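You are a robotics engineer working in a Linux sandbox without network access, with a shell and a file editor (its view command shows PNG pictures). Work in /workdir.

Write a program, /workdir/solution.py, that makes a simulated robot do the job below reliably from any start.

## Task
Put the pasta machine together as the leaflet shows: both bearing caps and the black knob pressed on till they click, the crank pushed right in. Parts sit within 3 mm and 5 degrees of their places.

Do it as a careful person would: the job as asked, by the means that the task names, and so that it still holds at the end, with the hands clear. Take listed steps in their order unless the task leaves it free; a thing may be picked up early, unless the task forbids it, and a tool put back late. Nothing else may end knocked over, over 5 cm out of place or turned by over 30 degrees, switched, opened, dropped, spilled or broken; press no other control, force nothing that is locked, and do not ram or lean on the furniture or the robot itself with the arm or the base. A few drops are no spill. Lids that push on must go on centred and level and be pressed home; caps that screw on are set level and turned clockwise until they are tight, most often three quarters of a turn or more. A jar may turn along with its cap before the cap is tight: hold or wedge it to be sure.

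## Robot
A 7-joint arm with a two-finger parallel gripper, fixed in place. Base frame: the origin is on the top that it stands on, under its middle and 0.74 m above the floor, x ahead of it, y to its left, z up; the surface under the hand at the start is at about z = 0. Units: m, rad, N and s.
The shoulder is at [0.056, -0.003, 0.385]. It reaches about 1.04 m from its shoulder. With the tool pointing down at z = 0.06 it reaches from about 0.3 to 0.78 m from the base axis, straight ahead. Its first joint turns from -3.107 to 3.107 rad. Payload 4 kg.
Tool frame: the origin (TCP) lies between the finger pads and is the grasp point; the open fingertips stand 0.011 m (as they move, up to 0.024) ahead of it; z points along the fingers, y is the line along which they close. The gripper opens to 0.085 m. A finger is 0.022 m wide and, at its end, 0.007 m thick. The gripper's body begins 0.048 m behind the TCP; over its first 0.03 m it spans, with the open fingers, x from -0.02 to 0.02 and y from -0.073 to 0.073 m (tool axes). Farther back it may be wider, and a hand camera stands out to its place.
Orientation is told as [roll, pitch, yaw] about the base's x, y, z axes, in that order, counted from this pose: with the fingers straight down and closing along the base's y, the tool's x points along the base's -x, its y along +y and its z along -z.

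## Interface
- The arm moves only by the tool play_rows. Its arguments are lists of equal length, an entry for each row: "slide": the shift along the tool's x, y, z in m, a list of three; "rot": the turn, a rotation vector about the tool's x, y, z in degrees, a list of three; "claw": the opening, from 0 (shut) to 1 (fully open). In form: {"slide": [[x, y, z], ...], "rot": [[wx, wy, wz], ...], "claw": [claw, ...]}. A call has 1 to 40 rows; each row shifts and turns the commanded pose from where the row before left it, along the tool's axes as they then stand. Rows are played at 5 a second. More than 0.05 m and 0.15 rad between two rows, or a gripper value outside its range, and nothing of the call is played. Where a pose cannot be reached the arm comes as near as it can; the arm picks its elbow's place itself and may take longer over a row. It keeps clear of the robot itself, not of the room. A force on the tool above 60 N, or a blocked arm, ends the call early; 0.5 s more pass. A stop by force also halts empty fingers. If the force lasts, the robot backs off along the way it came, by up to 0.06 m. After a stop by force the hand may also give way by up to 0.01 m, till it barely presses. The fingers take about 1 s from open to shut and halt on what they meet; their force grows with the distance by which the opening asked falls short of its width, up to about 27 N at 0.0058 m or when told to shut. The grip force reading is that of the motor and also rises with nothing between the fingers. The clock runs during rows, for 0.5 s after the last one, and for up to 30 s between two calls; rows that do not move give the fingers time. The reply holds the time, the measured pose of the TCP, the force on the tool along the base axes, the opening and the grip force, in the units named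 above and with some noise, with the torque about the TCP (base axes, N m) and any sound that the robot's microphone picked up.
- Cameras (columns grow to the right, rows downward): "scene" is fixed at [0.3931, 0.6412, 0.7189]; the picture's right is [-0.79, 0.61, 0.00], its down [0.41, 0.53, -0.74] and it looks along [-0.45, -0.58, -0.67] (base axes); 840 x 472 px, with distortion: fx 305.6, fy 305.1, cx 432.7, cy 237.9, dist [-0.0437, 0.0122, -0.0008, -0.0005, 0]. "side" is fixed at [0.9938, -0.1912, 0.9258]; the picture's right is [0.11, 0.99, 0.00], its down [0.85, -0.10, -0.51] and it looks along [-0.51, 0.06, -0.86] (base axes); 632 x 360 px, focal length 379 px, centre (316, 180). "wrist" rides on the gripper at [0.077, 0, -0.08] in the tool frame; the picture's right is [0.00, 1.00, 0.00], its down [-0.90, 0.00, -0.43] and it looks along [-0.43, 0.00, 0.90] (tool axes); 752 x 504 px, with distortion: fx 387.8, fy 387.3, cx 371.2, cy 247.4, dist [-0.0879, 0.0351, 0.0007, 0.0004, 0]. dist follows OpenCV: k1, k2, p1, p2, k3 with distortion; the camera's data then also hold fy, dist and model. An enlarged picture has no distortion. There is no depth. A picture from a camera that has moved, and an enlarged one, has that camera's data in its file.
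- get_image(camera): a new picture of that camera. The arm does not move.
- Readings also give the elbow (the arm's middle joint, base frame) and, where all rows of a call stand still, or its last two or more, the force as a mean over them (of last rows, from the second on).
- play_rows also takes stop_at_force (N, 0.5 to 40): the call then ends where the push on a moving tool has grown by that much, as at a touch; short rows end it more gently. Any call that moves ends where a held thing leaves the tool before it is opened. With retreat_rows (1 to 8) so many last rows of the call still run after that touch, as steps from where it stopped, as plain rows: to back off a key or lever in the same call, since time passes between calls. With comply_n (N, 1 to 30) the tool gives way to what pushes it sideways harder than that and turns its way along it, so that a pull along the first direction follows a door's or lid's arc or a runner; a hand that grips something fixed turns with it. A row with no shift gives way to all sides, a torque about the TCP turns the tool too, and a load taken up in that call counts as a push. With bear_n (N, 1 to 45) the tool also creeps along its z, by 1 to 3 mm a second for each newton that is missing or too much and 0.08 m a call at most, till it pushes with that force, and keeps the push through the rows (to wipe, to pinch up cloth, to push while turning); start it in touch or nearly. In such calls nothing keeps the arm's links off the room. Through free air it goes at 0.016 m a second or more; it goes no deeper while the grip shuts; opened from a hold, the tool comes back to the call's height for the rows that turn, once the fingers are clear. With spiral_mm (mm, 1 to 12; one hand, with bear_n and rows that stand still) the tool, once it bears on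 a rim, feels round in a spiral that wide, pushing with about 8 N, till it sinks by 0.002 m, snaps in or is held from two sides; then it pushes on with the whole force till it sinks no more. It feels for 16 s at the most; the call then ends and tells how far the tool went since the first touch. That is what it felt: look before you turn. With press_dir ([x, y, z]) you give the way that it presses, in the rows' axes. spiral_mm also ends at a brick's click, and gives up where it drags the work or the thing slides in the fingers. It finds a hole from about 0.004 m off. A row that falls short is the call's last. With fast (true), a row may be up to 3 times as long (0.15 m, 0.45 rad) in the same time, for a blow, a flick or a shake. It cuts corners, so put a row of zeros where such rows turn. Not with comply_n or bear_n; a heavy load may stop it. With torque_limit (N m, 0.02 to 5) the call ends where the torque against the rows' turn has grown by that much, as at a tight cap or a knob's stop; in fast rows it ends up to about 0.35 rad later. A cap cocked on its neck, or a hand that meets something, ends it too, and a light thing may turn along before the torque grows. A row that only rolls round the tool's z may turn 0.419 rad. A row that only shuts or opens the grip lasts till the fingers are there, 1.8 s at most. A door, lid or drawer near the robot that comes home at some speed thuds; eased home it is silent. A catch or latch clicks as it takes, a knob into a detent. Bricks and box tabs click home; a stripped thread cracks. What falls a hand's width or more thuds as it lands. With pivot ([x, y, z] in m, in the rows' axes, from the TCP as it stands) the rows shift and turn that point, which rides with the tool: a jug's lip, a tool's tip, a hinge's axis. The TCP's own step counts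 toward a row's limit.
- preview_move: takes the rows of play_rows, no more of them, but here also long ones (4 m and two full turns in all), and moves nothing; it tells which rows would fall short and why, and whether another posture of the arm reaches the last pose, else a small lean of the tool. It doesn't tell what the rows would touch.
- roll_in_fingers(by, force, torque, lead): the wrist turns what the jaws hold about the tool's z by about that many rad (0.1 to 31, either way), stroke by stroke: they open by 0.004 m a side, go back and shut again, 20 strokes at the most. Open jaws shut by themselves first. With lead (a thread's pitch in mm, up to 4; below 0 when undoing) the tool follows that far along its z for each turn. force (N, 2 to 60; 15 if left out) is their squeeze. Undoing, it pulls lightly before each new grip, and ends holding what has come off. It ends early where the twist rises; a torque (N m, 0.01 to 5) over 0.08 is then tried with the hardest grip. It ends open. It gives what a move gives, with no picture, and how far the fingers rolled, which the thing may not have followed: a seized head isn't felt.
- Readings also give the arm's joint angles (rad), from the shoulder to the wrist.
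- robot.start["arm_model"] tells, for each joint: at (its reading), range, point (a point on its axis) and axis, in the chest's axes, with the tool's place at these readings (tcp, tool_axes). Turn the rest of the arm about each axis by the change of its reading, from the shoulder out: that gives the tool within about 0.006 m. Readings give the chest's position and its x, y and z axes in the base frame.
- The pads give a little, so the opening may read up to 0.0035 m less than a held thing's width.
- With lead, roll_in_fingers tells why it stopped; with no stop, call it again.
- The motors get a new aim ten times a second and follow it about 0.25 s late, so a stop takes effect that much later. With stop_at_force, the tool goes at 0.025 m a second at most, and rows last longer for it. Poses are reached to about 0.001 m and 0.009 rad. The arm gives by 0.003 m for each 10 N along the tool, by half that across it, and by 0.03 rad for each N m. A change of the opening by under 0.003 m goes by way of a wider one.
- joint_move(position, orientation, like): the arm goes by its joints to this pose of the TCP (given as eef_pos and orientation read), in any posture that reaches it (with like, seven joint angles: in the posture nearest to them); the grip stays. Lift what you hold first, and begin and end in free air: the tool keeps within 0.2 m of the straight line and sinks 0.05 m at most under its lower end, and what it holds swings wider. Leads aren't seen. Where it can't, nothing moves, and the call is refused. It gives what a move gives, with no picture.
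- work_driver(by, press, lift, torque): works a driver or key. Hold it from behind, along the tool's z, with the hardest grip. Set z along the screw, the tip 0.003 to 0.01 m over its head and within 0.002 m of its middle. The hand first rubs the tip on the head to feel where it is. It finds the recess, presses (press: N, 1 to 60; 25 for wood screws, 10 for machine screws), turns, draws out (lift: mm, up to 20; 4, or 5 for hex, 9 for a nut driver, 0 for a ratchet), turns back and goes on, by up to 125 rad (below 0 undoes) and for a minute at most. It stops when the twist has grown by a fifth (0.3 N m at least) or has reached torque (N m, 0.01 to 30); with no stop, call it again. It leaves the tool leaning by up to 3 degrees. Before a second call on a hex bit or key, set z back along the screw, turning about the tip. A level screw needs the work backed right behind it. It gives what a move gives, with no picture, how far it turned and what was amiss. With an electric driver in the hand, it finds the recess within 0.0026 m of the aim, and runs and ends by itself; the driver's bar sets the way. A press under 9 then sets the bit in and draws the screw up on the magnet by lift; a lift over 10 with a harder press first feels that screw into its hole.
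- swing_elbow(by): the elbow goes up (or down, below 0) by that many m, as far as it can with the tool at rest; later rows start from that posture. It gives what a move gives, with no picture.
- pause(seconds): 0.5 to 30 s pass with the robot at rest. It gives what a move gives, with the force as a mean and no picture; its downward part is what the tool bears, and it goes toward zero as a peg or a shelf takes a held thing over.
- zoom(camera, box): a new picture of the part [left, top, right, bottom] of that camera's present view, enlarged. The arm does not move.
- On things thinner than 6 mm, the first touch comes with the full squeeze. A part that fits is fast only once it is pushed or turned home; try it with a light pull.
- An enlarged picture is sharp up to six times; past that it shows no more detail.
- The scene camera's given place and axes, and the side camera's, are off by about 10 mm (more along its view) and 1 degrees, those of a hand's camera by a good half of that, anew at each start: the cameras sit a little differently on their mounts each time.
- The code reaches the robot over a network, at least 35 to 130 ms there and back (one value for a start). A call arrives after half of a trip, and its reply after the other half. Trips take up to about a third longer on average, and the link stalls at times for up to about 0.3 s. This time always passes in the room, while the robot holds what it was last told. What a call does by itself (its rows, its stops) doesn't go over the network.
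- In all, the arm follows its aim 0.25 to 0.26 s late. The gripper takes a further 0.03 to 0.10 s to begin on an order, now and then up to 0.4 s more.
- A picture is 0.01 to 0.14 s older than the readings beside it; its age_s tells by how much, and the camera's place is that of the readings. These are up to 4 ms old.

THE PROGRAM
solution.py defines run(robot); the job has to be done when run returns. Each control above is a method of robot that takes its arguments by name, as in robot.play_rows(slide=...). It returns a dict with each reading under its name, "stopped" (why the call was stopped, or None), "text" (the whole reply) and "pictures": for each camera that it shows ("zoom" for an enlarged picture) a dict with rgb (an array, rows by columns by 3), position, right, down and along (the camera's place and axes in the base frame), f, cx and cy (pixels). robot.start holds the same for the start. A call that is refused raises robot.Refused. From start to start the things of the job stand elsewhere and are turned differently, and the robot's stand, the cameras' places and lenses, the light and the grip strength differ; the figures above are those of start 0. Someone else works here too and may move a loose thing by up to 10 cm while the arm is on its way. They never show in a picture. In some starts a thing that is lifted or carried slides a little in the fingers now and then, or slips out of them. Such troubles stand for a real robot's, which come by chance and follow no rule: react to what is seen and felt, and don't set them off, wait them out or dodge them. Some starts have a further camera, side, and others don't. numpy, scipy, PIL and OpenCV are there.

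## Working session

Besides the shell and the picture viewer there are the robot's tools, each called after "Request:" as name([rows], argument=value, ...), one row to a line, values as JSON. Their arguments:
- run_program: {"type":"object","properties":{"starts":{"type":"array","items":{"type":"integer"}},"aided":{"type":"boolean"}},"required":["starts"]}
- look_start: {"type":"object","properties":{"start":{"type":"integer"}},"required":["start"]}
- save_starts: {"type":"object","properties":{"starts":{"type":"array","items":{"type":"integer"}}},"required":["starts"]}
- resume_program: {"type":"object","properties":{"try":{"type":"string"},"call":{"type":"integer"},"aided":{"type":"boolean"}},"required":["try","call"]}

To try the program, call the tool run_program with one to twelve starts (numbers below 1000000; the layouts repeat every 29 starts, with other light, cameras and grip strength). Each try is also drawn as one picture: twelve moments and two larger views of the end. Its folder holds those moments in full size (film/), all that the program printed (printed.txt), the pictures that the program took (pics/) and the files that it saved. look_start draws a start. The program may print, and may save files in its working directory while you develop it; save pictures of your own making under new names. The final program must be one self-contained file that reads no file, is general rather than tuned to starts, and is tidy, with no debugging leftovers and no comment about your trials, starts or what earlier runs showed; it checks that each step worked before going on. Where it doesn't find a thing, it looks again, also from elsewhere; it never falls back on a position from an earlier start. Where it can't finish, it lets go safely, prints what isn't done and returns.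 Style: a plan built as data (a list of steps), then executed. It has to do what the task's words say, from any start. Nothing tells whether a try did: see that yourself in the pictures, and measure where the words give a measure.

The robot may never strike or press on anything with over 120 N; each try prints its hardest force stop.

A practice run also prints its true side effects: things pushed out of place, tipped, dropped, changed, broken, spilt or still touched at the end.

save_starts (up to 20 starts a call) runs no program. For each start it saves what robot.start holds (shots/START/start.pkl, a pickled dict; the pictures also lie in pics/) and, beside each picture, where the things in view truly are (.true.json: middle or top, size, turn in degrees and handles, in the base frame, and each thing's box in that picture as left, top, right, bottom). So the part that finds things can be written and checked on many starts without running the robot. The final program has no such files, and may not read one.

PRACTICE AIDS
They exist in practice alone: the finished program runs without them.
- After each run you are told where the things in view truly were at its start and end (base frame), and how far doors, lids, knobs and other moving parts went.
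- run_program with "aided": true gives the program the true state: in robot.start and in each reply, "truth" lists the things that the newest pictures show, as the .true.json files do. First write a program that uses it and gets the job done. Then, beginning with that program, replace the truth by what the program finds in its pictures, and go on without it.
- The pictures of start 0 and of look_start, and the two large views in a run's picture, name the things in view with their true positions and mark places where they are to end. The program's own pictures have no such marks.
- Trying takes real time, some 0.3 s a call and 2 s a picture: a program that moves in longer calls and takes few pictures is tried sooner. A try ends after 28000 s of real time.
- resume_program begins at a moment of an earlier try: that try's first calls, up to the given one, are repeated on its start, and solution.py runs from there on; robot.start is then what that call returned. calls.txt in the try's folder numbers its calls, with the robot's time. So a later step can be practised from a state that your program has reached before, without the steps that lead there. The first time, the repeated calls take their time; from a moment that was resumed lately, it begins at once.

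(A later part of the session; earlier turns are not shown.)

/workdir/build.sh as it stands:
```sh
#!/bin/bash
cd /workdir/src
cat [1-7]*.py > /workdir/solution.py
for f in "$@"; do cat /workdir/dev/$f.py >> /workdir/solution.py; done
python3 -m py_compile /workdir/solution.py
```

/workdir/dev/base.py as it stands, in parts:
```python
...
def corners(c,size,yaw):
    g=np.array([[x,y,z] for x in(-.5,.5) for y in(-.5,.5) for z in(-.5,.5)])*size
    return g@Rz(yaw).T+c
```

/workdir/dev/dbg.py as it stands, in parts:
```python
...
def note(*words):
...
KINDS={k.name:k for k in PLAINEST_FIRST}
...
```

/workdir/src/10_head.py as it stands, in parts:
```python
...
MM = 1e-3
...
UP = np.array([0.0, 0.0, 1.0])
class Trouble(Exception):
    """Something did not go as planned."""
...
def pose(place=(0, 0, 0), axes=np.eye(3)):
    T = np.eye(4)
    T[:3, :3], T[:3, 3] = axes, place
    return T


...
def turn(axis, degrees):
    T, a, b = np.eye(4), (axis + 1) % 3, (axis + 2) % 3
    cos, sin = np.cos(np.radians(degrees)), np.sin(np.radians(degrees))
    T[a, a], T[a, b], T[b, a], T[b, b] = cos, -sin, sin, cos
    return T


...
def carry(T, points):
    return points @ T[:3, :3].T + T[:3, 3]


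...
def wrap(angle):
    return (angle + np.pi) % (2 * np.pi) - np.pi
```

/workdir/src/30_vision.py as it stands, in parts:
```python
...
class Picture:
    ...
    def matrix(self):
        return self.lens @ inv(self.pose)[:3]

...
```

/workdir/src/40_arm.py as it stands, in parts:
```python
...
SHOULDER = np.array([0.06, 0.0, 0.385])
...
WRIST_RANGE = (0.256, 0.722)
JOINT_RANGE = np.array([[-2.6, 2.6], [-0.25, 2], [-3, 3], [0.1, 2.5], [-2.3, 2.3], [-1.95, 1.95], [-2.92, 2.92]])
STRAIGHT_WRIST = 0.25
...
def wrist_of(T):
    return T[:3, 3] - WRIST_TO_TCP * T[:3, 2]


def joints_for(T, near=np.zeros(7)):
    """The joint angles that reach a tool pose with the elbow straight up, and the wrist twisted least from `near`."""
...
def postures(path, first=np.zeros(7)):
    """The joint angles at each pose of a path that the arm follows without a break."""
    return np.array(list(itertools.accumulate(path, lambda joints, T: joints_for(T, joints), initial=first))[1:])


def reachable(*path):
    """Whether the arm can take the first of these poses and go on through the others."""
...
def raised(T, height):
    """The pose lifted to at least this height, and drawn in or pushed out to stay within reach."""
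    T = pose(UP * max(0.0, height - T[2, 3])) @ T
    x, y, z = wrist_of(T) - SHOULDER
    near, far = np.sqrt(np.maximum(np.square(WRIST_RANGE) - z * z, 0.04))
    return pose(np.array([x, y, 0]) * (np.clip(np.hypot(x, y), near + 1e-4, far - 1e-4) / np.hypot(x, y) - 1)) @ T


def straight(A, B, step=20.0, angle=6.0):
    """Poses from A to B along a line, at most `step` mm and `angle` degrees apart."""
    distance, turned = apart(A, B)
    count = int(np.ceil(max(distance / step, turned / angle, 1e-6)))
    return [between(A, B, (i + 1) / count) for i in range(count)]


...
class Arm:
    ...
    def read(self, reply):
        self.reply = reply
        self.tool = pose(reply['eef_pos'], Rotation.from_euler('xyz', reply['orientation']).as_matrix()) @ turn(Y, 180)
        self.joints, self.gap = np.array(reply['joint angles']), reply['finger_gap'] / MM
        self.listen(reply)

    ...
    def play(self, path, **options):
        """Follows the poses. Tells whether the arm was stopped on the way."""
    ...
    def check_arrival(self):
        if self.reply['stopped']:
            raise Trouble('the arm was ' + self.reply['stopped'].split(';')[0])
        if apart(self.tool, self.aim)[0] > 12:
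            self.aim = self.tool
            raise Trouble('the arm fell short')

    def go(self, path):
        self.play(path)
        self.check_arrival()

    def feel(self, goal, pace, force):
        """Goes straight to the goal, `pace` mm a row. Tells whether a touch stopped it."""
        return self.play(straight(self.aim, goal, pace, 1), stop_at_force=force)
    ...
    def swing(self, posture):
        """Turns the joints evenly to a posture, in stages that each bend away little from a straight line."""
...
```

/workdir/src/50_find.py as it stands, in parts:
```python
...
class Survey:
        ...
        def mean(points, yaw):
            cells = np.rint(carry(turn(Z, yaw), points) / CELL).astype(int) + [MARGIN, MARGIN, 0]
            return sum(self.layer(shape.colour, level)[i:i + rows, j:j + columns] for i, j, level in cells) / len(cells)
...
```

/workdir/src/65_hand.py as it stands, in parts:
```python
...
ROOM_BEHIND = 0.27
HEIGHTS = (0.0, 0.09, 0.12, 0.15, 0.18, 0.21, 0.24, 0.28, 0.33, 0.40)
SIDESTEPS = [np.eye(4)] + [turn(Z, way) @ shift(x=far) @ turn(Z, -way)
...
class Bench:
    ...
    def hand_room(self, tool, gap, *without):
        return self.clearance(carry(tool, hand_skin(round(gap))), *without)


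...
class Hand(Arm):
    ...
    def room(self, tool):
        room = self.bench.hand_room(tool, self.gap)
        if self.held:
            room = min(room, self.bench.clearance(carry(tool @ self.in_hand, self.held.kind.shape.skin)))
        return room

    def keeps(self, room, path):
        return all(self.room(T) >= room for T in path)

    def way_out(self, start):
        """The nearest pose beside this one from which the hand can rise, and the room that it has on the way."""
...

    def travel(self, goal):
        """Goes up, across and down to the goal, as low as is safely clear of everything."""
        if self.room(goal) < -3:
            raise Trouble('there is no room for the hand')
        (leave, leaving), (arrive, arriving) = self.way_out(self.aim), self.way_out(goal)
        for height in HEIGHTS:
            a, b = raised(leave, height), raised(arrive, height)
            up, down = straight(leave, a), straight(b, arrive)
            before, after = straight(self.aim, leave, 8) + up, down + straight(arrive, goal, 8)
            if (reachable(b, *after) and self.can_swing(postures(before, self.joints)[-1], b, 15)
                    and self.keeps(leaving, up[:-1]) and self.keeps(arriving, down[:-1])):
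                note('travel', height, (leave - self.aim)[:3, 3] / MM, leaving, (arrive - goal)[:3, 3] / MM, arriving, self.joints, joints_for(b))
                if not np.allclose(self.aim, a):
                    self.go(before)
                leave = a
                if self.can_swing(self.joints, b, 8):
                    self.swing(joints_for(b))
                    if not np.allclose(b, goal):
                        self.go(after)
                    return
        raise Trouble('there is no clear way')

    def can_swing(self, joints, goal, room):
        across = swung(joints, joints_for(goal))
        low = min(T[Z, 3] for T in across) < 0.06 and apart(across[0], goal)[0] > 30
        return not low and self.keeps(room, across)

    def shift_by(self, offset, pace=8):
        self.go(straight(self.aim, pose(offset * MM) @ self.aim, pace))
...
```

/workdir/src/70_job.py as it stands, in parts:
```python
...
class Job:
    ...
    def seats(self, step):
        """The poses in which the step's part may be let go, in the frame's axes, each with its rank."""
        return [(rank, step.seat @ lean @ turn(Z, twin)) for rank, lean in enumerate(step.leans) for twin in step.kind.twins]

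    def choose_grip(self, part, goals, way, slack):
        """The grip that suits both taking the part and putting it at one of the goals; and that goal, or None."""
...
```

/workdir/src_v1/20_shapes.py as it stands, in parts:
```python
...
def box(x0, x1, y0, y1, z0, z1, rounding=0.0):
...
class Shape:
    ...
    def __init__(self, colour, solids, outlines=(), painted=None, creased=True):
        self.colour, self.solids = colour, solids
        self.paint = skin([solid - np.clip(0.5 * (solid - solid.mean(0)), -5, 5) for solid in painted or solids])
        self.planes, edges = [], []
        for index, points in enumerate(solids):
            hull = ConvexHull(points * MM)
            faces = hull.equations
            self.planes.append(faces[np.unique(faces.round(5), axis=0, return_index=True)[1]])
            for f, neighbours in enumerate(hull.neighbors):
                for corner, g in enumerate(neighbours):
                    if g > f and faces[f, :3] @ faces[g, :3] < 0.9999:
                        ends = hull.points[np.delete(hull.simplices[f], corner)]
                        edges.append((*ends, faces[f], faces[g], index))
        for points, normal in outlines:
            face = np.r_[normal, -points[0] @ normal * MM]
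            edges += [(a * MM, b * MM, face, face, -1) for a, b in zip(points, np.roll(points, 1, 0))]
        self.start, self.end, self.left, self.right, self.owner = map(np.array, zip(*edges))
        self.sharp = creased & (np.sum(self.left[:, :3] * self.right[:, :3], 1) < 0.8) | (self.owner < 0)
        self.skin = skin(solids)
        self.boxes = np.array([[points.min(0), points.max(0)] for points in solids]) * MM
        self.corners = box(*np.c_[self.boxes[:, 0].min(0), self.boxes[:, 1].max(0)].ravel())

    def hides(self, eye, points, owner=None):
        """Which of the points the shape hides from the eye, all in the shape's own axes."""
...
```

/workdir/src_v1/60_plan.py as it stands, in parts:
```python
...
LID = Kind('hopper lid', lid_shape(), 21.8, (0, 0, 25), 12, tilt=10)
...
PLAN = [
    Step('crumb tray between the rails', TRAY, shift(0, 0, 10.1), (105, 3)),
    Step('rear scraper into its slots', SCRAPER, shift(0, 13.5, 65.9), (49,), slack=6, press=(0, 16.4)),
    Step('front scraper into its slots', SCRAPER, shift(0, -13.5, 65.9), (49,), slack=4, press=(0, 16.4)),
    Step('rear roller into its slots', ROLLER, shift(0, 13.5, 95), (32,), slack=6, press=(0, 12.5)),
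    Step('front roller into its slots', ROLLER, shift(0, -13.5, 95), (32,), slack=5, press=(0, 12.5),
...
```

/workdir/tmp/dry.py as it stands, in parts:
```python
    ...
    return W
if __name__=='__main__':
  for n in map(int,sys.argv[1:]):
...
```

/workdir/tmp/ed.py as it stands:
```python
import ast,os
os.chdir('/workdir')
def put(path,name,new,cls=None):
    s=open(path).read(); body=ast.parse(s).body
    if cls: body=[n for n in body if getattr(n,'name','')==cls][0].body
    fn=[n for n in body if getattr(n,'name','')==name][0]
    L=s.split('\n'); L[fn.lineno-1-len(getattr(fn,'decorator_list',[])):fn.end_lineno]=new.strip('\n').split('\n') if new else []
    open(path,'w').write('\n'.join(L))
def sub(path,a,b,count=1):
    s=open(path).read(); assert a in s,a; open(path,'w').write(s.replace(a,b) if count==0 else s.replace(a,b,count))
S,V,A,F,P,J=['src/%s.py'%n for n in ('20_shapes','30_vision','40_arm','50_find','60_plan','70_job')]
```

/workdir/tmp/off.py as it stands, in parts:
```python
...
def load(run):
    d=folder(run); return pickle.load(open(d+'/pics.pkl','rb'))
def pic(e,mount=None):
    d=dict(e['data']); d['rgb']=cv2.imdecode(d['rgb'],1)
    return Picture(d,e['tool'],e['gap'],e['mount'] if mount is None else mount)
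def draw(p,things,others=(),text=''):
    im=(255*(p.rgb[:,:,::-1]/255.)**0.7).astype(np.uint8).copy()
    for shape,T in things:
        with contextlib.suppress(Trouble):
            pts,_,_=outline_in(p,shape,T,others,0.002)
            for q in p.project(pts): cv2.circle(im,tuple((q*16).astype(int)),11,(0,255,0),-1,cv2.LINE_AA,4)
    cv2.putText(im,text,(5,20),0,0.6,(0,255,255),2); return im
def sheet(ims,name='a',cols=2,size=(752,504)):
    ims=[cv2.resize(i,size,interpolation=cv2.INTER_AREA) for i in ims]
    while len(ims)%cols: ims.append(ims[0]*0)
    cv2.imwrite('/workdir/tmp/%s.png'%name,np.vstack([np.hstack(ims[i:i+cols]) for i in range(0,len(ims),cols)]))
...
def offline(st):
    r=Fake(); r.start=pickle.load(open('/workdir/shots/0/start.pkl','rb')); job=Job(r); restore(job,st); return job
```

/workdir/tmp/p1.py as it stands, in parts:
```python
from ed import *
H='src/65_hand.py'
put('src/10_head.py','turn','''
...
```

Request:
run_program(starts=[0,1,2,3,4,5], aided=true)

```text
start 0: the program ran to its end; ended at 326 s after 155 calls; force stops 0; side effects: none; picture: runs/024_start0/film.png
truly, at the start (base frame, m): crumb tray middle [0.391, 0.101, 0.01], turned 142.0 degrees; scraper middle [0.745, -0.231, 0.012], turned 124.0 degrees; steel roller middle [0.66, -0.338, 0.02], turned 40.0 degrees; scraper middle [0.703, -0.27, 0.012], turned 138.0 degrees; steel roller middle [0.615, -0.376, 0.02], turned 40.0 degrees; hopper middle [0.582, -0.459, 0.023], turned 129.0 degrees; hopper lid middle [0.325, 0.04, 0.017], turned 143.0 degrees; noodle attachment middle [0.223, 0.017, 0.026], turned 130.0 degrees; crank middle [0.187, -0.269, 0.009], turned 138.0 degrees; bearing cap middle [0.545, -0.098, 0.021], turned -151.0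 degrees; bearing cap middle [0.571, -0.031, 0.021], turned -151.0 degrees; gap knob middle [0.623, -0.089, 0.01], turned -47.0 degrees; leaflet middle [0.394, -0.508, 0.133], turned 132.0 degrees; pasta machine frame middle [0.455, -0.172, 0.058], turned 135.0 degrees
truly, at the end (base frame, m): crumb tray middle [0.452, -0.161, 0.025], turned 137.0 degrees; scraper middle [0.556, -0.24, 0.055], turned 118.0 degrees; steel roller middle [0.66, -0.338, 0.02], turned 40.0 degrees; scraper middle [0.441, -0.196, 0.076], turned 153.0 degrees; steel roller middle [0.615, -0.376, 0.02], turned 40.0 degrees; hopper middle [0.582, -0.459, 0.023], turned 129.0 degrees; hopper lid middle [0.325, 0.04, 0.017], turned 143.0 degrees; noodle attachment middle [0.223, 0.017, 0.026], turned 130.0 degrees; crank middle [0.187, -0.269, 0.009], turned 138.0 degrees; bearing cap middle [0.545, -0.098, 0.021], turned -151.0 degrees; bearing cap middle [0.571, -0.031, 0.021], turned -151.0 degrees; gap knob middle [0.623, -0.089, 0.01], turned -47.0 degrees; pasta machine frame middle [0.455, -0.172, 0.058], turned 135.0 degrees; roller rest middle [0.638, -0.357, 0.007], turned 130.0 degrees; leaflet middle [0.394, -0.508, 0.133], turned 132.0 degrees
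/workdir/runs/024_start0
k 0

start 1: the program ran to its end; ended at 403 s after 230 calls; force stops 0; side effects: none; picture: runs/024_start1/film.png
truly, at the start (base frame, m): crumb tray middle [0.405, 0.116, 0.01], turned 133.0 degrees; scraper middle [0.76, -0.251, 0.012], turned 130.0 degrees; steel roller middle [0.677, -0.342, 0.02], turned 45.0 degrees; scraper middle [0.727, -0.303, 0.012], turned 129.0 degrees; steel roller middle [0.635, -0.385, 0.02], turned 45.0 degrees; hopper middle [0.559, -0.495, 0.023], turned 150.0 degrees; hopper lid middle [0.296, 0.062, 0.017], turned 133.0 degrees; noodle attachment middle [0.19, 0.026, 0.026], turned 129.0 degrees; crank middle [0.158, -0.159, 0.009], turned 129.0 degrees; bearing cap middle [0.579, -0.045, 0.021], turned -148.0 degrees; bearing cap middle [0.502, -0.039, 0.021], turned -140.0 degrees; gap knob middle [0.612, -0.154, 0.01], turned -25.0 degrees; leaflet middle [0.286, -0.475, 0.133], turned 137.0 degrees; pasta machine frame middle [0.455, -0.173, 0.058], turned 135.0 degrees
truly, at the end (base frame, m): crumb tray middle [0.434, -0.179, 0.02], turned 135.0 degrees; scraper middle [0.488, -0.171, 0.054], turned -44.0 degrees; steel roller middle [0.444, -0.18, 0.065], turned 64.0 degrees; scraper middle [0.425, -0.191, 0.078], turned 135.0 degrees; steel roller middle [0.598, -0.346, 0.02], turned -132.0 degrees; hopper middle [0.559, -0.495, 0.023], turned 150.0 degrees; hopper lid middle [0.296, 0.062, 0.017], turned 133.0 degrees; noodle attachment middle [0.19, 0.026, 0.026], turned 129.0 degrees; crank middle [0.158, -0.159, 0.009], turned 129.0 degrees; bearing cap middle [0.579, -0.045, 0.021], turned -148.0 degrees; bearing cap middle [0.502, -0.039, 0.021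], turned -140.0 degrees; gap knob middle [0.612, -0.154, 0.01], turned -25.0 degrees; pasta machine frame middle [0.455, -0.173, 0.058], turned 135.0 degrees; roller rest middle [0.657, -0.363, 0.007], turned 135.0 degrees; leaflet middle [0.286, -0.475, 0.133], turned 137.0 degrees
/workdir/runs/024_start1
k 2

start 2: the program ran to its end; ended at 514 s after 305 calls; force stops 0; side effects: mill cap on the floor; picture: runs/024_start2/film.png
truly, at the start (base frame, m): crumb tray middle [0.358, 0.158, 0.01], turned 138.0 degrees; scraper middle [0.754, -0.272, 0.012], turned 131.0 degrees; steel roller middle [0.689, -0.342, 0.02], turned 42.0 degrees; scraper middle [0.716, -0.288, 0.012], turned 135.0 degrees; steel roller middle [0.644, -0.382, 0.02], turned 42.0 degrees; hopper middle [0.537, -0.459, 0.023], turned 148.0 degrees; hopper lid middle [0.292, 0.069, 0.017], turned 135.0 degrees; noodle attachment middle [0.23, 0.018, 0.026], turned 139.0 degrees; crank middle [0.182, -0.157, 0.009], turned 139.0 degrees; bearing cap middle [0.617, -0.086, 0.021], turned -163.0 degrees; bearing cap middle [0.515, -0.006, 0.021], turned -113.0 degrees; gap knob middle [0.637, -0.185, 0.01], turned -69.0 degrees; pasta machine frame middle [0.455, -0.172, 0.058], turned 135.0 degrees; roller rest middle [0.667, -0.362, 0.007], turned 132.0 degrees
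truly, at the end (base frame, m): crumb tray middle [0.436, -0.18, 0.02], turned 135.0 degrees; scraper middle [0.444, -0.17, 0.078], turned -45.0 degrees; steel roller middle [0.449, -0.182, 0.112], turned 46.0 degrees; scraper middle [0.426, -0.191, 0.078], turned 135.0 degrees; steel roller middle [0.425, -0.19, 0.095], turned 45.0 degrees; hopper middle [0.537, -0.459, 0.023], turned 148.0 degrees; hopper lid middle [0.292, 0.069, 0.017], turned 135.0 degrees; noodle attachment middle [0.23, 0.018, 0.026], turned 139.0 degrees; crank middle [0.182, -0.157, 0.009], turned 139.0 degrees; bearing cap middle [0.542, -0.112, 0.021], turned 169.0 degrees; bearing cap middle [0.717, 0.13, -0.732], turned -135.0 degrees; gap knob middle [0.637, -0.185, 0.01], turned -69.0 degrees; pasta machine frame middle [0.455, -0.172, 0.058], turned 135.0 degrees; roller rest middle [0.666, -0.362, 0.007], turned 132.0 degrees
/workdir/runs/024_start2
k 4

start 3: the program ran to its end; ended at 669 s after 425 calls; force stops 0; side effects: mill cap on the floor; picture: runs/024_start3/film.png
truly, at the start (base frame, m): crumb tray middle [0.342, 0.151, 0.01], turned 125.0 degrees; scraper middle [0.781, -0.273, 0.012], turned 149.0 degrees; steel roller middle [0.666, -0.322, 0.02], turned 48.0 degrees; scraper middle [0.718, -0.297, 0.012], turned 134.0 degrees; steel roller middle [0.625, -0.367, 0.02], turned 48.0 degrees; hopper middle [0.599, -0.474, 0.023], turned 128.0 degrees; hopper lid middle [0.331, 0.029, 0.017], turned 131.0 degrees; noodle attachment middle [0.238, 0.003, 0.026], turned 133.0 degrees; crank middle [0.136, -0.2, 0.009], turned 144.0 degrees; bearing cap middle [0.554, -0.073, 0.021], turned -129.0 degrees; bearing cap middle [0.438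, 0.029, 0.021], turned -147.0 degrees; gap knob middle [0.645, -0.112, 0.01], turned -47.0 degrees; pasta machine frame middle [0.455, -0.173, 0.058], turned 135.0 degrees
truly, at the end (base frame, m): crumb tray middle [0.434, -0.18, 0.02], turned 135.0 degrees; scraper middle [0.444, -0.171, 0.078], turned 135.0 degrees; steel roller middle [0.445, -0.172, 0.095], turned -135.0 degrees; scraper middle [0.425, -0.19, 0.078], turned 135.0 degrees; steel roller middle [0.425, -0.19, 0.095], turned 45.0 degrees; hopper middle [0.563, -0.355, 0.028], turned -179.0 degrees; hopper lid middle [0.421, 0.021, 0.017], turned 124.0 degrees; noodle attachment middle [0.238, 0.003, 0.026], turned 133.0 degrees; crank middle [0.136, -0.2, 0.009], turned 144.0 degrees; bearing cap middle [0.812, -0.127, -0.732], turned -1.0 degrees; bearing cap middle [0.494, -0.24, 0.122], turned 135.0 degrees; gap knob middle [0.645, -0.112, 0.01], turned -47.0 degrees; pasta machine frame middle [0.455, -0.173, 0.058], turned 135.0 degrees; roller rest middle [0.646, -0.341, 0.007], turned 136.0 degrees
/workdir/runs/024_start3
k 6
136 TROUBLE front scraper  - it is not where it was

start 4: the program ran to its end; ended at 665 s after 417 calls; force stops 0; side effects: none; picture: runs/024_start4/film.png
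truly, at the start (base frame, m): crumb tray middle [0.377, 0.093, 0.01], turned 136.0 degrees; scraper middle [0.78, -0.252, 0.012], turned 137.0 degrees; steel roller middle [0.659, -0.342, 0.02], turned 43.0 degrees; scraper middle [0.73, -0.277, 0.012], turned 134.0 degrees; steel roller middle [0.614, -0.382, 0.02], turned 43.0 degrees; hopper middle [0.584, -0.46, 0.023], turned 134.0 degrees; hopper lid middle [0.326, 0.016, 0.017], turned 133.0 degrees; noodle attachment middle [0.25, -0.024, 0.026], turned 134.0 degrees; crank middle [0.198, -0.252, 0.009], turned 135.0 degrees; bearing cap middle [0.565, -0.051, 0.021], turned -137.0 degrees; bearing cap middle [0.466, -0.01, 0.021], turned -145.0 degrees; gap knob middle [0.616, -0.089, 0.01], turned -25.0 degrees; pasta machine frame middle [0.455, -0.172, 0.058], turned 135.0 degrees
truly, at the end (base frame, m): crumb tray middle [0.436, -0.181, 0.02], turned 135.0 degrees; scraper middle [0.445, -0.17, 0.078], turned -45.0 degrees; steel roller middle [0.444, -0.17, 0.095], turned -135.0 degrees; scraper middle [0.426, -0.19, 0.078], turned 135.0 degrees; steel roller middle [0.425, -0.189, 0.095], turned 45.0 degrees; hopper middle [0.304, -0.303, 0.022], turned 175.0 degrees; hopper lid middle [0.436, -0.174, 0.132], turned 135.0 degrees; noodle attachment middle [0.474, -0.049, 0.037], turned 162.0 degrees; crank middle [0.198, -0.251, 0.009], turned 136.0 degrees; bearing cap middle [0.376, -0.121, 0.122], turned 135.0 degrees; bearing cap middle [0.495, -0.24, 0.122], turned 135.0 degrees; gap knob middle [0.616, -0.089, 0.01], turned -25.0 degrees; pasta machine frame middle [0.456, -0.172, 0.058], turned 135.0 degrees; roller rest middle [0.637, -0.362, 0.007], turned 133.0 degrees; leaflet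 middle [0.441, -0.562, 0.133], turned 140.0 degrees
/workdir/runs/024_start4
k 7

start 5: the program ran to its end; ended at 784 s after 522 calls; force stops 0; side effects: none; picture: runs/024_start5/film.png
truly, at the start (base frame, m): crumb tray middle [0.372, 0.121, 0.01], turned 130.0 degrees; scraper middle [0.767, -0.26, 0.012], turned 142.0 degrees; steel roller middle [0.656, -0.343, 0.02], turned 55.0 degrees; scraper middle [0.715, -0.307, 0.012], turned 140.0 degrees; steel roller middle [0.622, -0.391, 0.02], turned 55.0 degrees; hopper middle [0.482, -0.378, 0.023], turned 134.0 degrees; hopper lid middle [0.313, 0.043, 0.017], turned 133.0 degrees; noodle attachment middle [0.242, 0.008, 0.026], turned 135.0 degrees; crank middle [0.182, -0.107, 0.009], turned 114.0 degrees; bearing cap middle [0.588, -0.085, 0.021], turned -135.0 degrees; bearing cap middle [0.473, 0.033, 0.021], turned -142.0 degrees; gap knob middle [0.682, -0.157, 0.01], turned -70.0 degrees; pasta machine frame middle [0.455, -0.173, 0.058], turned 135.0 degrees
truly, at the end (base frame, m): crumb tray middle [0.435, -0.18, 0.02], turned 135.0 degrees; scraper middle [0.444, -0.17, 0.078], turned -45.0 degrees; steel roller middle [0.444, -0.171, 0.095], turned -135.0 degrees; scraper middle [0.425, -0.19, 0.078], turned 135.0 degrees; steel roller middle [0.425, -0.191, 0.095], turned 45.0 degrees; hopper middle [0.435, -0.18, 0.137], turned 135.0 degrees; hopper lid middle [0.31, 0.045, 0.017], turned 132.0 degrees; noodle attachment middle [0.512, -0.078, 0.03], turned 143.0 degrees; crank middle [0.308, -0.066, 0.009], turned 161.0 degrees; bearing cap middle [0.376, -0.121, 0.123], turned 135.0 degrees; bearing cap middle [0.494, -0.24, 0.122], turned 135.0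 degrees; gap knob middle [0.682, -0.157, 0.01], turned -70.0 degrees; pasta machine frame middle [0.455, -0.173, 0.058], turned 135.0 degrees; leaflet middle [0.34, -0.481, 0.133], turned 134.0 degrees
/workdir/runs/024_start5
k 9
380 TROUBLE lid onto the h - it slipped out of the fingers
393 TROUBLE lid onto the h - there is no clear way
406 TROUBLE lid onto the h - there is no clear way
419 TROUBLE lid onto the h - there is no clear way
432 TROUBLE lid onto the h - there is no clear way
445 TROUBLE lid onto the h - there is no clear way
skip lid onto the hopper there is no clear way
```

```bash
cd /workdir; sed -n '/STEP lid/,$p' runs/024_start5/log.txt | cut -c1-260 | grep -v "find \|confirm" | head -24; cd tmp; python3 - <<'E'
from off import *
job=offline(pickle.load(open('/workdir/runs/024_start5/state_c393.pkl','rb')))
step=PLAN[8]; part=[p for p in job.bench.loose if p.kind is LID][0]
grip,seat=job.choose_grip(part,job.seats(step),step.way,step.slack)
for up in (0.2,0.15,0.1,0.06,0.03,0): 
    T=raised(pose(UP*up)@part.pose@grip,0); print(up,joints_for(T),reachable(T),job.bench.hand_room(T,85))
print(postures([raised(pose(UP*up)@part.pose@grip,0) for up in (0.2,0.15,0.1,0.06,0.03,0)]))
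E
```

```text
 366 496s STEP lid onto the hopper
 366 496s grip 2.59 14.27 6.30 <[-0. -0. 37.] [180.   0. 180.]> [ 0.17  0.88  0.    2.48  0.   -0.21 -0.97] [-0.45  0.55  0.    1.92 -0.    0.68 -0.34]
 366 496s travel 0.18 [0. 0. 0.] 8 [0. 0. 0.] 8 [-0.27  0.71 -0.01  1.54  0.22  1.19  0.5 ] [ 0.17  0.34  0.    2.42  0.    0.38 -0.97]
 370 504s look hopper lid<[314.09  43.42  -0.11] [ -0.     0.01 133.53]> #81 0.88 [[ 0.59  0.25 -0.11] [-0.   -0.01 -0.31]]
 371 506s travel 0.00 [0. 0. 0.] 8 [0. 0. 0.] 8 [ 0.18  0.49  0.02  2.47 -0.05  0.18 -0.92] [ 0.17  0.76  0.    2.48 -0.   -0.1  -0.98]
 374 509s look hopper lid<[313.83  43.06  -0.09] [ -0.01   0.06 133.53]> #82 0.90 [[-0.27 -0.35  0.02] [-0.03 -0.04 -0.  ]]
 377 513s closed 21.70 32.20 [-0.1, -0.6, -0.1] [[-0.22  0.49 -0.09] [-0.01  0.06 -0.2 ]] [ 0.15  0.88 -0.02  2.48 -0.07 -0.22 -0.9 ]
 379 514s held hopper lid<[314.05  42.95   9.6 ] [ -0.11   0.07 133.28]> #83 0.97 [[ 0.02  0.04 -0.09] [0.1  0.01 0.25]] 21.70 [0.5, 0.1, -0.4]
 379 514s travel 0.24 [0. 0. 0.] 8 [0. 0. 0.] 8 [ 0.15  0.84 -0.02  2.48 -0.07 -0.18 -0.9 ] [-0.45  0.46  0.    1.86  0.    0.82 -0.33]
 380 514s STOPPED stopped in row 9: the held thing left the tool; the commanded pose is now the measured one [0.31 0.04 0.16] [ 0.18  0.41  0.02  2.45 -0.02  0.28 -0.95]
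 380 517s TROUBLE it slipped out of the fingers stopped in row 9: the held thing left the tool; the commanded pose is now the measured one
 381 519s travel 0.00 [0. 0. 0.] 8 [0. 0. 0.] 8 [ 0.2   0.02  0.03  2.22  0.    0.89 -0.98] [ 0.   -0.22  0.    1.6   0.    1.32 -0.  ]
 384 525s frame check 0.80 (1.20 0.06)
 384 525s travel 0.00 [0. 0. 0.] 8 [0. 0. 0.] 8 [ 0.01 -0.22  0.01  1.6   0.01  1.32 -0.01] [-0.56  0.33  0.    1.4   0.    0.98 -0.  ]
 387 529s travel 0.00 [0. 0. 0.] 8 [0. 0. 0.] 8 [-0.55  0.33  0.01  1.4  -0.01  0.98  0.01] [-0.21 -0.06  0.    1.79  0.    1.23 -0.  ]
 389 531s stock hopper lid<[312.65  41.19   0.  ] [  0.     0.   131.33]> noodle attachment<[243.1    8.36   0.  ] [  0.     0.   134.85]> gap knob<[ 683.44 -157.31    0.  ] [  0.     0.   135.09]> crank<[ 241.95 -149.88    5.1 ] [ -2.4   -4.8  114.15]>
 389 531s grip 2.60 12.47 6.30 <[-0. -0. 37.] [180.   0. 180.]> [ 0.16  0.88  0.    2.48  0.   -0.22 -1.01] [-0.45  0.55  0.    1.92 -0.    0.68 -0.34]
 389 531s travel 0.00 [0. 0. 0.] 8 [0. 0. 0.] 8 [-0.35 -0.05 -0.13  1.79 -0.01  1.23  0.02] [ 0.16  0.49  0.    2.47  0.    0.18 -1.01]
 392 539s look hopper lid<[311.97  41.33  -0.12] [ -0.01   0.02 131.29]> #84 0.95 [[-0.68  0.14 -0.12] [-0.01 -0.01 -0.04]]
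 393 541s TROUBLE there is no clear way 
 394 544s travel 0.00 [0. 0. 0.] 8 [0. 0. 0.] 8 [ 0.14  0.02 -0.02  2.22  0.    0.9  -1.  ] [ 0.   -0.22  0.    1.6   0.    1.32 -0.  ]
 397 549s frame check 0.80 (0.79 0.08)
 397 549s travel 0.00 [0. 0. 0.] 8 [0. 0. 0.] 8 [ 0.01 -0.22  0.01  1.6  -0.    1.33  0.01] [-0.56  0.33  0.    1.4   0.    0.98 -0.  ]
 400 554s travel 0.00 [0. 0. 0.] 8 [0. 0. 0.] 8 [-0.55  0.33  0.01  1.4  -0.01  0.98  0.01] [-0.21 -0.06  0.    1.79  0.    1.23 -0.  ]
0.2 [ 0.16  0.17  0.    2.34  0.    0.63 -1.01] True 30.0
0.15 [ 0.16  0.32  0.    2.42  0.    0.41 -1.01] True 30.0
0.1 [ 0.16  0.49  0.    2.47  0.    0.18 -1.01] True 30.0
0.06 [ 0.16  0.65  0.    2.49  0.04  0.   -1.05] True 30.0
0.03 [ 0.16  0.76  0.    2.49 -0.   -0.11 -1.01] True 11.450003009767714
0 [ 0.16  0.88  0.    2.48 -0.   -0.22 -1.01] True -0.812314148124757
[[ 0.16  0.17  0.    2.34  0.    0.63 -1.01]
 [ 0.16  0.32  0.    2.42  0.    0.41 -1.01]
 [ 0.16  0.49  0.    2.47  0.    0.18 -1.01]
 [ 0.16  0.65  0.    2.49  0.04  0.   -1.05]
 [ 0.16  0.76  0.    2.49 -0.   -0.11 -1.01]
 [ 0.16  0.88  0.    2.48 -0.   -0.22 -1.01]]
```

```bash
cd /workdir/tmp && cat > dd.py <<'E'
from off import *
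def drops(run): 
    out=[]
    for d in sorted(glob.glob('/workdir/runs/%s_start*/data.pkl'%run)):
        for i,e in enumerate(pickle.load(open(d,'rb'))): e['tag']='%s.%d'%(d.split('/')[-2].replace('_start','_'),i); out.append(e)
    return out
def truth_of(e):
    name=e['kind']; c=e['at'][:3,3]; cand={}
    for p in e['pics']:
        for t in p['truth'] or []:
            if t['name']==name: cand[tuple(np.round(t['centre'],2))]=t
    known=[carry(T,KINDS[n].shape.corners.mean(0)) for n,T in e['state']['loose'] if n==name]+[carry(e['state']['frame']@PLAN[i].seat,PLAN[i].kind.shape.corners.mean(0)) for i in e['state']['fitted'] if PLAN[i].kind.name==name]
    return [t for t in cand.values() if all(norm(k-t['centre'])>0.008 for k in known)]
if __name__=='__main__':
    ims=[]
    for e in drops(sys.argv[1]):
        ts=truth_of(e); F=inv(e['state']['frame'])
        print(e['tag'],e['kind'],len(e['pics']),'at',carry(F,e['at'][:3,3])*1e3,[(carry(F,np.array(t['centre']))*1e3,t['yaw'],t['tilt']) for t in ts])
        ims.append(draw(pic(e['pics'][1]),[],text=e['tag']+' '+e['kind']))
    sheet(ims,cols=4,size=(495,340))
E
python3 dd.py 024
```

```text
024_0.0 crumb tray 5 at [ 18.07 -26.85 151.86] [(array([  1.75, -25.52,  25.07]), 137.0, 9)]
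024_0.1 scraper 5 at [-69.63 -15.65 153.61] [(array([-15.26,   7.  ,  76.06]), 153.0, 49)]
024_0.2 scraper 5 at [-100.93  -64.1   155.15] [(array([-127.66,  -43.26,   55.  ]), 118.0, 85), (array([-15.26,   7.  ,  76.06]), 153.0, 49)]
024_1.0 scraper 5 at [-99.13 -54.03 150.48] [(array([-31.11, -44.02,  54.  ]), -44.0, 98)]
024_1.1 steel roller 5 at [-95.71   1.39 163.46] [(array([-232.61,    2.04,   20.  ]), -132.0, 90)]
024_1.2 steel roller 5 at [-27.74 -30.3  176.89] [(array([-6.34, -6.56, 65.  ]), 64.0, 122), (array([-232.61,    2.04,   20.  ]), -132.0, 90)]
024_2.0 steel roller 5 at [-16.63 -25.37 183.97] [(array([-11.23,  -8.48, 111.91]), 46.0, 104)]
024_2.1 bearing cap 5 at [ -11.38 -110.11  142.08] [(array([  20.08, -418.48, -732.15]), -135.0, 90)]
024_2.2 bearing cap 5 at [ -25.89 -123.76  142.69] [(array([ -27.46, -123.73,   20.89]), 169.0, 0), (array([  20.08, -418.48, -732.15]), -135.0, 90)]
024_3.0 bearing cap 5 at [ 66.8  -20.33 142.64] [(array([-228.85, -304.55, -732.12]), -1.0, 90)]
024_3.1 hopper 5 at [-171.33   18.52  164.8 ] [(array([-214.02,   32.82,   27.84]), -179.0, 23)]
024_3.2 hopper lid 5 at [127.26 -69.2  131.18] [(array([ 152.11, -132.98,   17.02]), 124.0, 180)]
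024_4.0 hopper 5 at [-50.99   1.65 161.91] [(array([  5.87, 179.34,  21.88]), 175.0, 79)]
024_4.1 hopper lid 5 at [  6.78  -5.06 171.46] [(array([  5.13,  -5.22, 131.88]), 135.0, 7)]
024_4.2 noodle attachment 5 at [ 14.59 -68.1  161.22] [(array([  65.3 , -120.47,   36.91]), 162.0, 159)]
024_5.0 noodle attachment 5 at [ 40.15 -64.25 193.52] [(array([  17.91, -126.58,   30.1 ]), 143.0, 106)]
024_5.1 crank 5 at [137.21  10.48 129.06] [(array([170.75,   9.08,   9.14]), 161.0, 88)]
```

View /workdir/tmp/a.png

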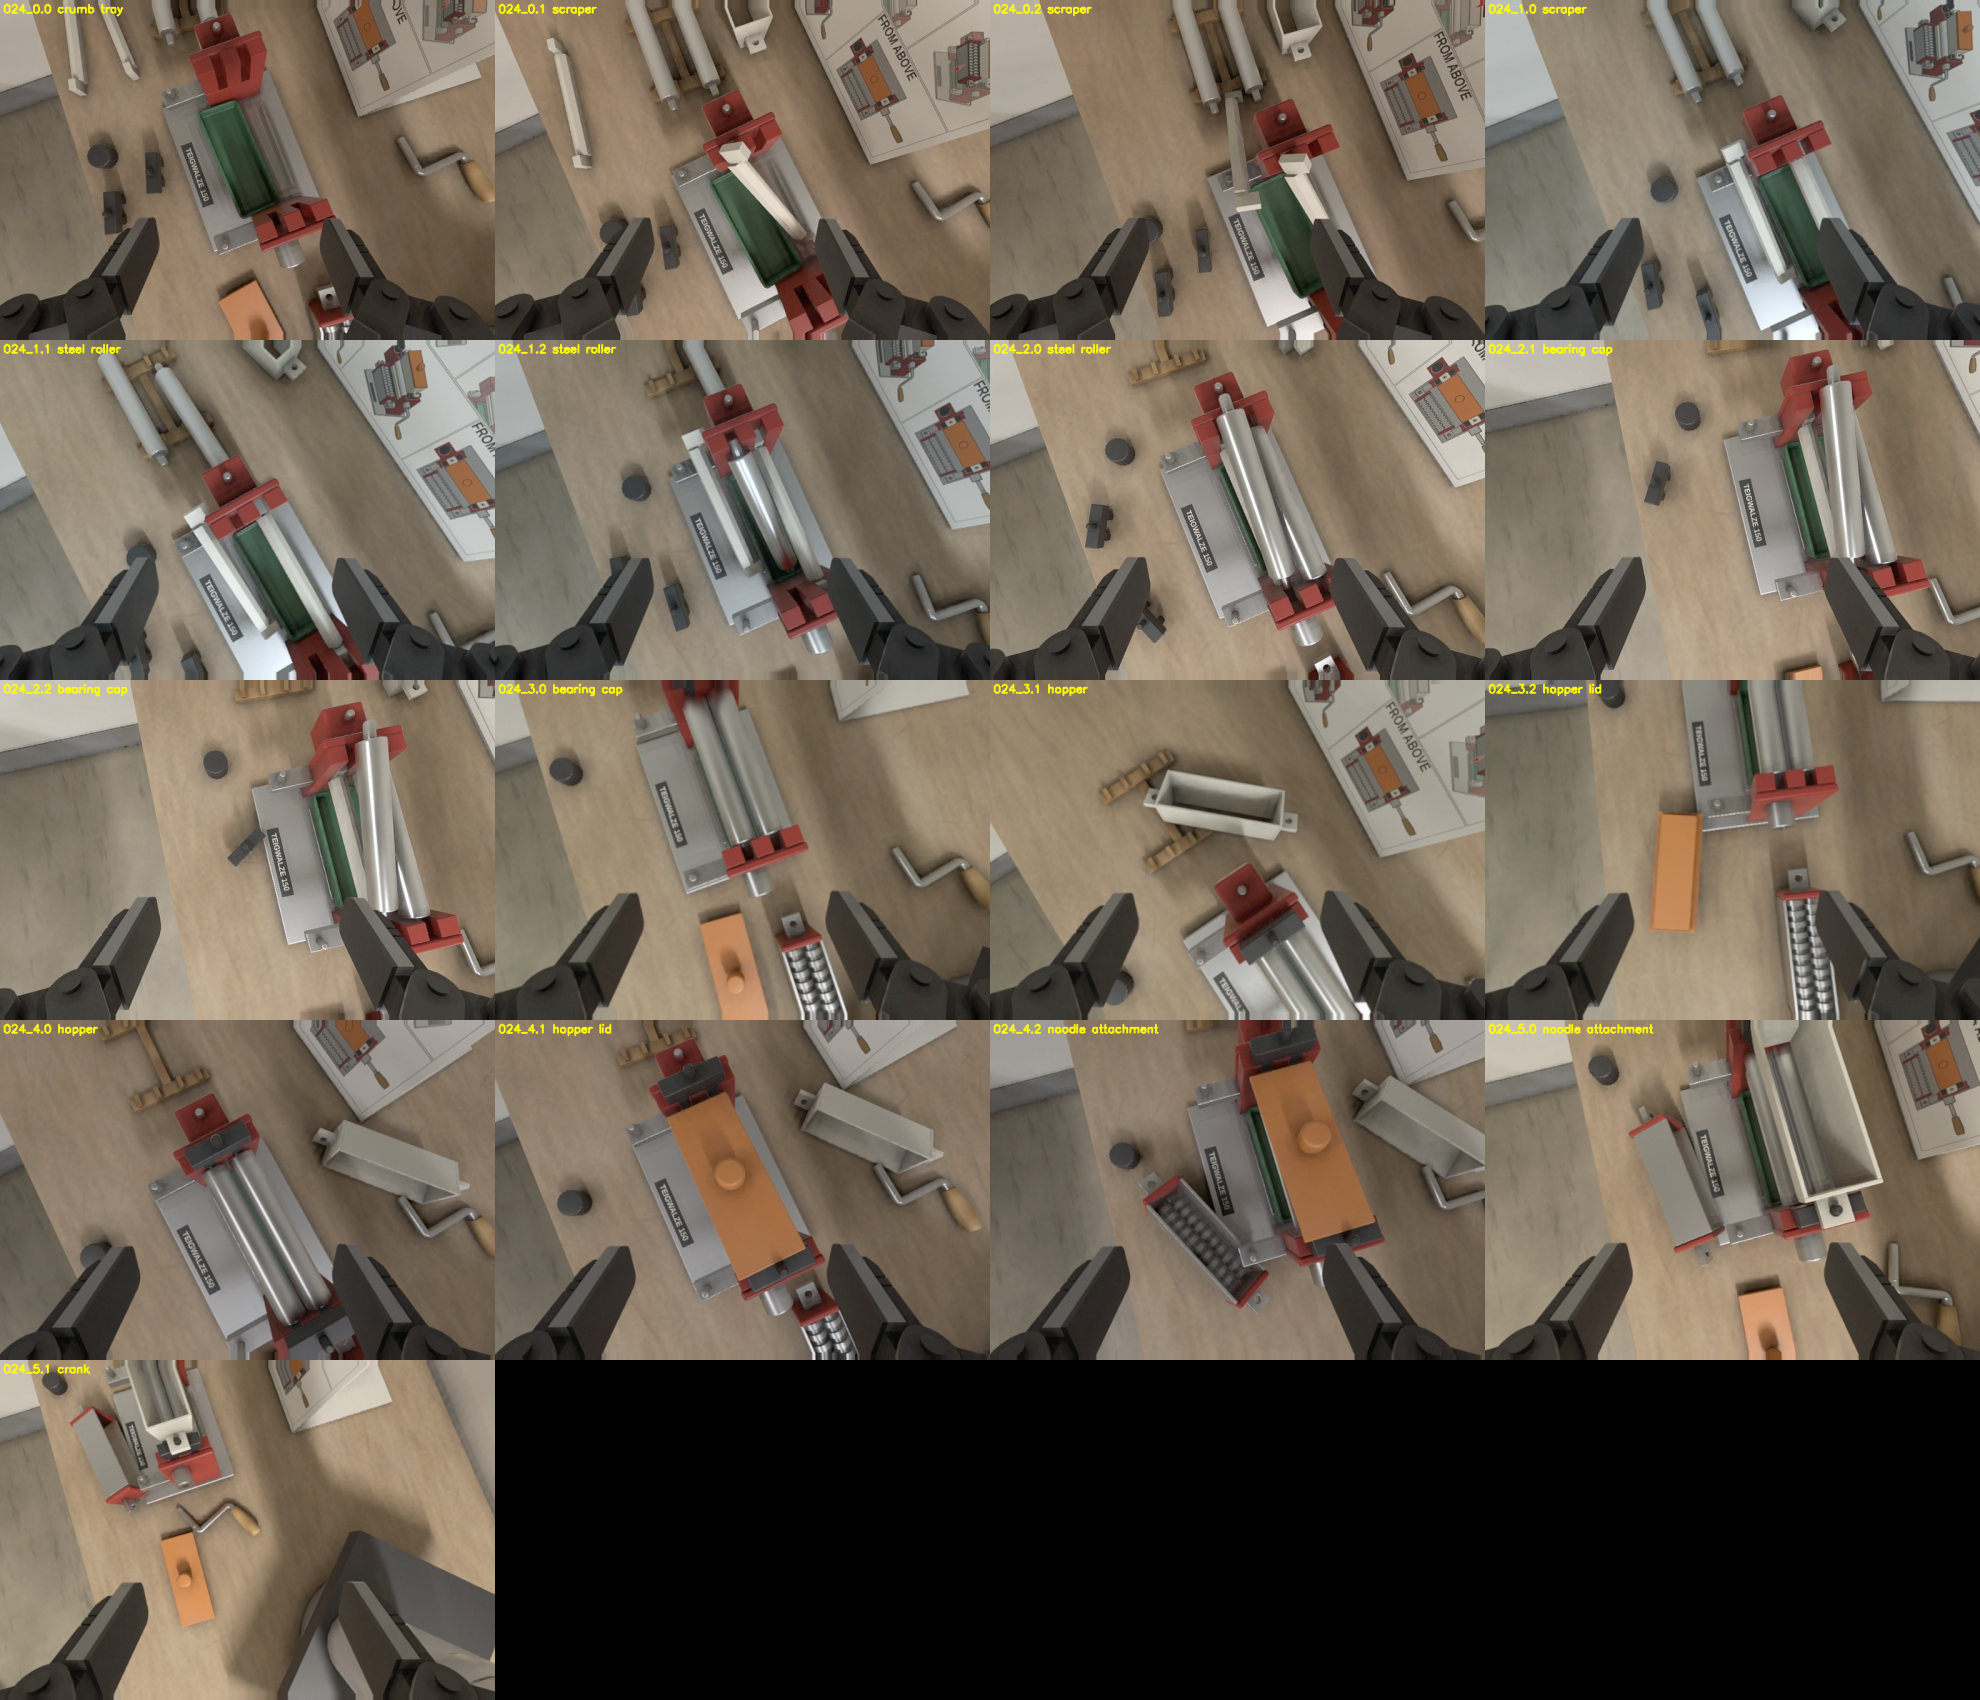

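```bash
cd /workdir/tmp && cat > p2.py <<'E'
from ed import *
H='src/65_hand.py'
put(A,'postures','''
def postures(path, near=np.zeros(7)):
    """The joint angles at each pose of a path that the arm follows without a break."""
    found = []
    for T in path:
        joints = joints_for(T, near)
        if abs(joints[5]) < 0.1:
            joints[4], joints[6] = near[4], near[6] + wrap(joints[4] + joints[6] - near[4] - near[6])
        near = joints
        found.append(joints)
    return np.array(found)
''')
put(A,'reachable','''
def reachable(*path, leeway=0.0):
    """Whether the arm can take the first of these poses and go on through the others."""
    spans = [norm(wrist_of(T) - SHOULDER) for T in path]
    if min(spans) < WRIST_RANGE[0] - leeway / 10 or max(spans) > WRIST_RANGE[1] + leeway / 10:
        return False
    joints = postures(path)
    twist, bend, roll = joints[:, 4:].T
    return (np.all((JOINT_RANGE[:, 0] - leeway <= joints) & (joints <= JOINT_RANGE[:, 1] + leeway))
            and np.all((np.abs(bend) > STRAIGHT_WRIST) | (np.abs(twist + roll) < JOINT_RANGE[6, 1] + leeway)))
''')
put(H,'travel','''
    def travel(self, goal):
        """Goes up, across and down to the goal, by the shortest such way that is clear of everything."""
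        if self.room(goal) < -3:
            raise Trouble('there is no room for the hand')
        (leave, leaving), (arrive, arriving) = self.way_out(self.aim), self.way_out(goal)
        ups, downs = self.ways_up(self.aim, leave, leaving), self.ways_up(goal, arrive, arriving)
        downs = [down for down in downs if reachable(*down[::-1], leeway=0.08)]
        for up, down in sorted(itertools.product(ups, downs), key=lambda way: way[0][-1][Z, 3] + way[1][-1][Z, 3]):
            if up[-1][Z, 3] > self.aim[Z, 3] - MM and self.can_swing(postures(up, self.joints)[-1], down[-1], 15):
                note('travel', up[-1][Z,3], down[-1][Z,3], (leave - self.aim)[:3, 3] / MM, leaving, (arrive - goal)[:3, 3] / MM, arriving, self.joints, joints_for(down[-1]))
                self.go([T for T in up[1:] if T[Z, 3] > self.aim[Z, 3] - MM])
                if self.can_swing(self.joints, down[-1], 5):
                    self.swing(joints_for(down[-1]))
                    self.go(down[-2::-1])
                    return
        raise Trouble('there is no clear way')

    def ways_up(self, start, beside, room):
        """The clear paths from a pose, by way of one beside it, up to each of the heights."""
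        paths = [[start] + straight(start, beside, 8) * (not np.allclose(start, beside))]
        for height in HEIGHTS[HEIGHTS > start[Z, 3] + 0.01]:
            rise = straight(paths[-1][-1], raised(beside, height))
            if not self.keeps(room, rise):
                break
            paths.append(paths[-1] + rise)
        return paths
''','Hand')
sub(H,"HEIGHTS = (0.0, 0.09, 0.12, 0.15, 0.18, 0.21, 0.24, 0.28, 0.33, 0.40)","HEIGHTS = np.array([0.07, 0.09, 0.12, 0.15, 0.18, 0.21, 0.24, 0.28, 0.33, 0.40])")
put(A,'go','''
    def go(self, path):
        if path:
            self.play(path)
            self.check_arrival()
''','Arm')
put(S,'hides','''
    def sight(self, eye, points, owner=None):
        """What share of the way from the eye to each point is clear of the shape, all in the shape's own axes."""
        rays, clear = points - eye, np.ones(len(points))
        for index, (planes, limits) in enumerate(zip(self.planes, self.boxes)):
            with np.errstate(divide='ignore', invalid='ignore'):
                slab = (limits[:, None] - eye) / rays
                near = np.flatnonzero(slab.min(0).max(1) < np.minimum(slab.max(0).min(1), clear))
                if owner is not None:
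                    near = near[owner[near] != index]
                slope = rays[near] @ planes[:, :3].T
                cut = -(planes @ np.r_[eye, 1] + 1e-5) / slope
            enter = np.where(slope < 0, cut, 0).max(1)
            leave = np.where(slope >= 0, cut, np.inf).min(1)
            clear[near] = np.where(enter < np.minimum(leave, clear[near]), enter, clear[near])
        return clear

    def hides(self, eye, points, owner=None):
        return (1 - self.sight(eye, points, owner)) * norm(points - eye, axis=1) > 0.4 * MM
''','Shape')
sub(S,"        self.corners = box(*np.c_[self.boxes[:, 0].min(0), self.boxes[:, 1].max(0)].ravel())\n","        self.corners = box(*np.c_[self.boxes[:, 0].min(0), self.boxes[:, 1].max(0)].ravel())\n        self.middle = self.corners.mean(0)\n")
for f in (V,F,J,H):
    s=open(f).read().replace('shape.corners.mean(0)','shape.middle'); open(f,'w').write(s)
E
python3 p2.py; cd ..; ./build.sh dbg; cd tmp; cat > rest.py <<'E'
from dd import *
D={e['tag']:e for e in drops('024')}
e=D['024_4.0']; ims=[]
for p in e['pics']:
    t=[t for t in p['truth'] if t['name']=='roller rest']
    if t: tt=t[0]
print(tt)
T=pose([*tt['centre'][:2],0])@turn(Z,tt['yaw'])
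def rect(p,T,z,half=90,s=4):
    H=p.matrix@T@np.array([[MM/s,0,-half*MM],[0,-MM/s,half*MM],[0,0,z*MM],[0,0,1]])
    im=cv2.warpPerspective(p.rgb[:,:,::-1],H,(2*half*s,2*half*s),flags=cv2.WARP_INVERSE_MAP|cv2.INTER_CUBIC)
    for k in range(0,2*half+1,10): 
        cv2.line(im,(k*s,0),(k*s,8+8*((k-half)%50==0)),(0,0,255)); cv2.line(im,(0,k*s),(8+8*((k-half)%50==0),k*s),(0,0,255))
    return im
for i in (2,4): ims+=[rect(pic(e['pics'][i]),T,z) for z in (7,)]
sheet(ims,size=(720,720))
E
python3 rest.py
```

```text
{'name': 'roller rest', 'centre': [0.637, -0.362, 0.007], 'size': [0.126, 0.11, 0.013], 'yaw': 133.0, 'tilt': 0, 'foot_top_z': [0.0, 0.013]}
```

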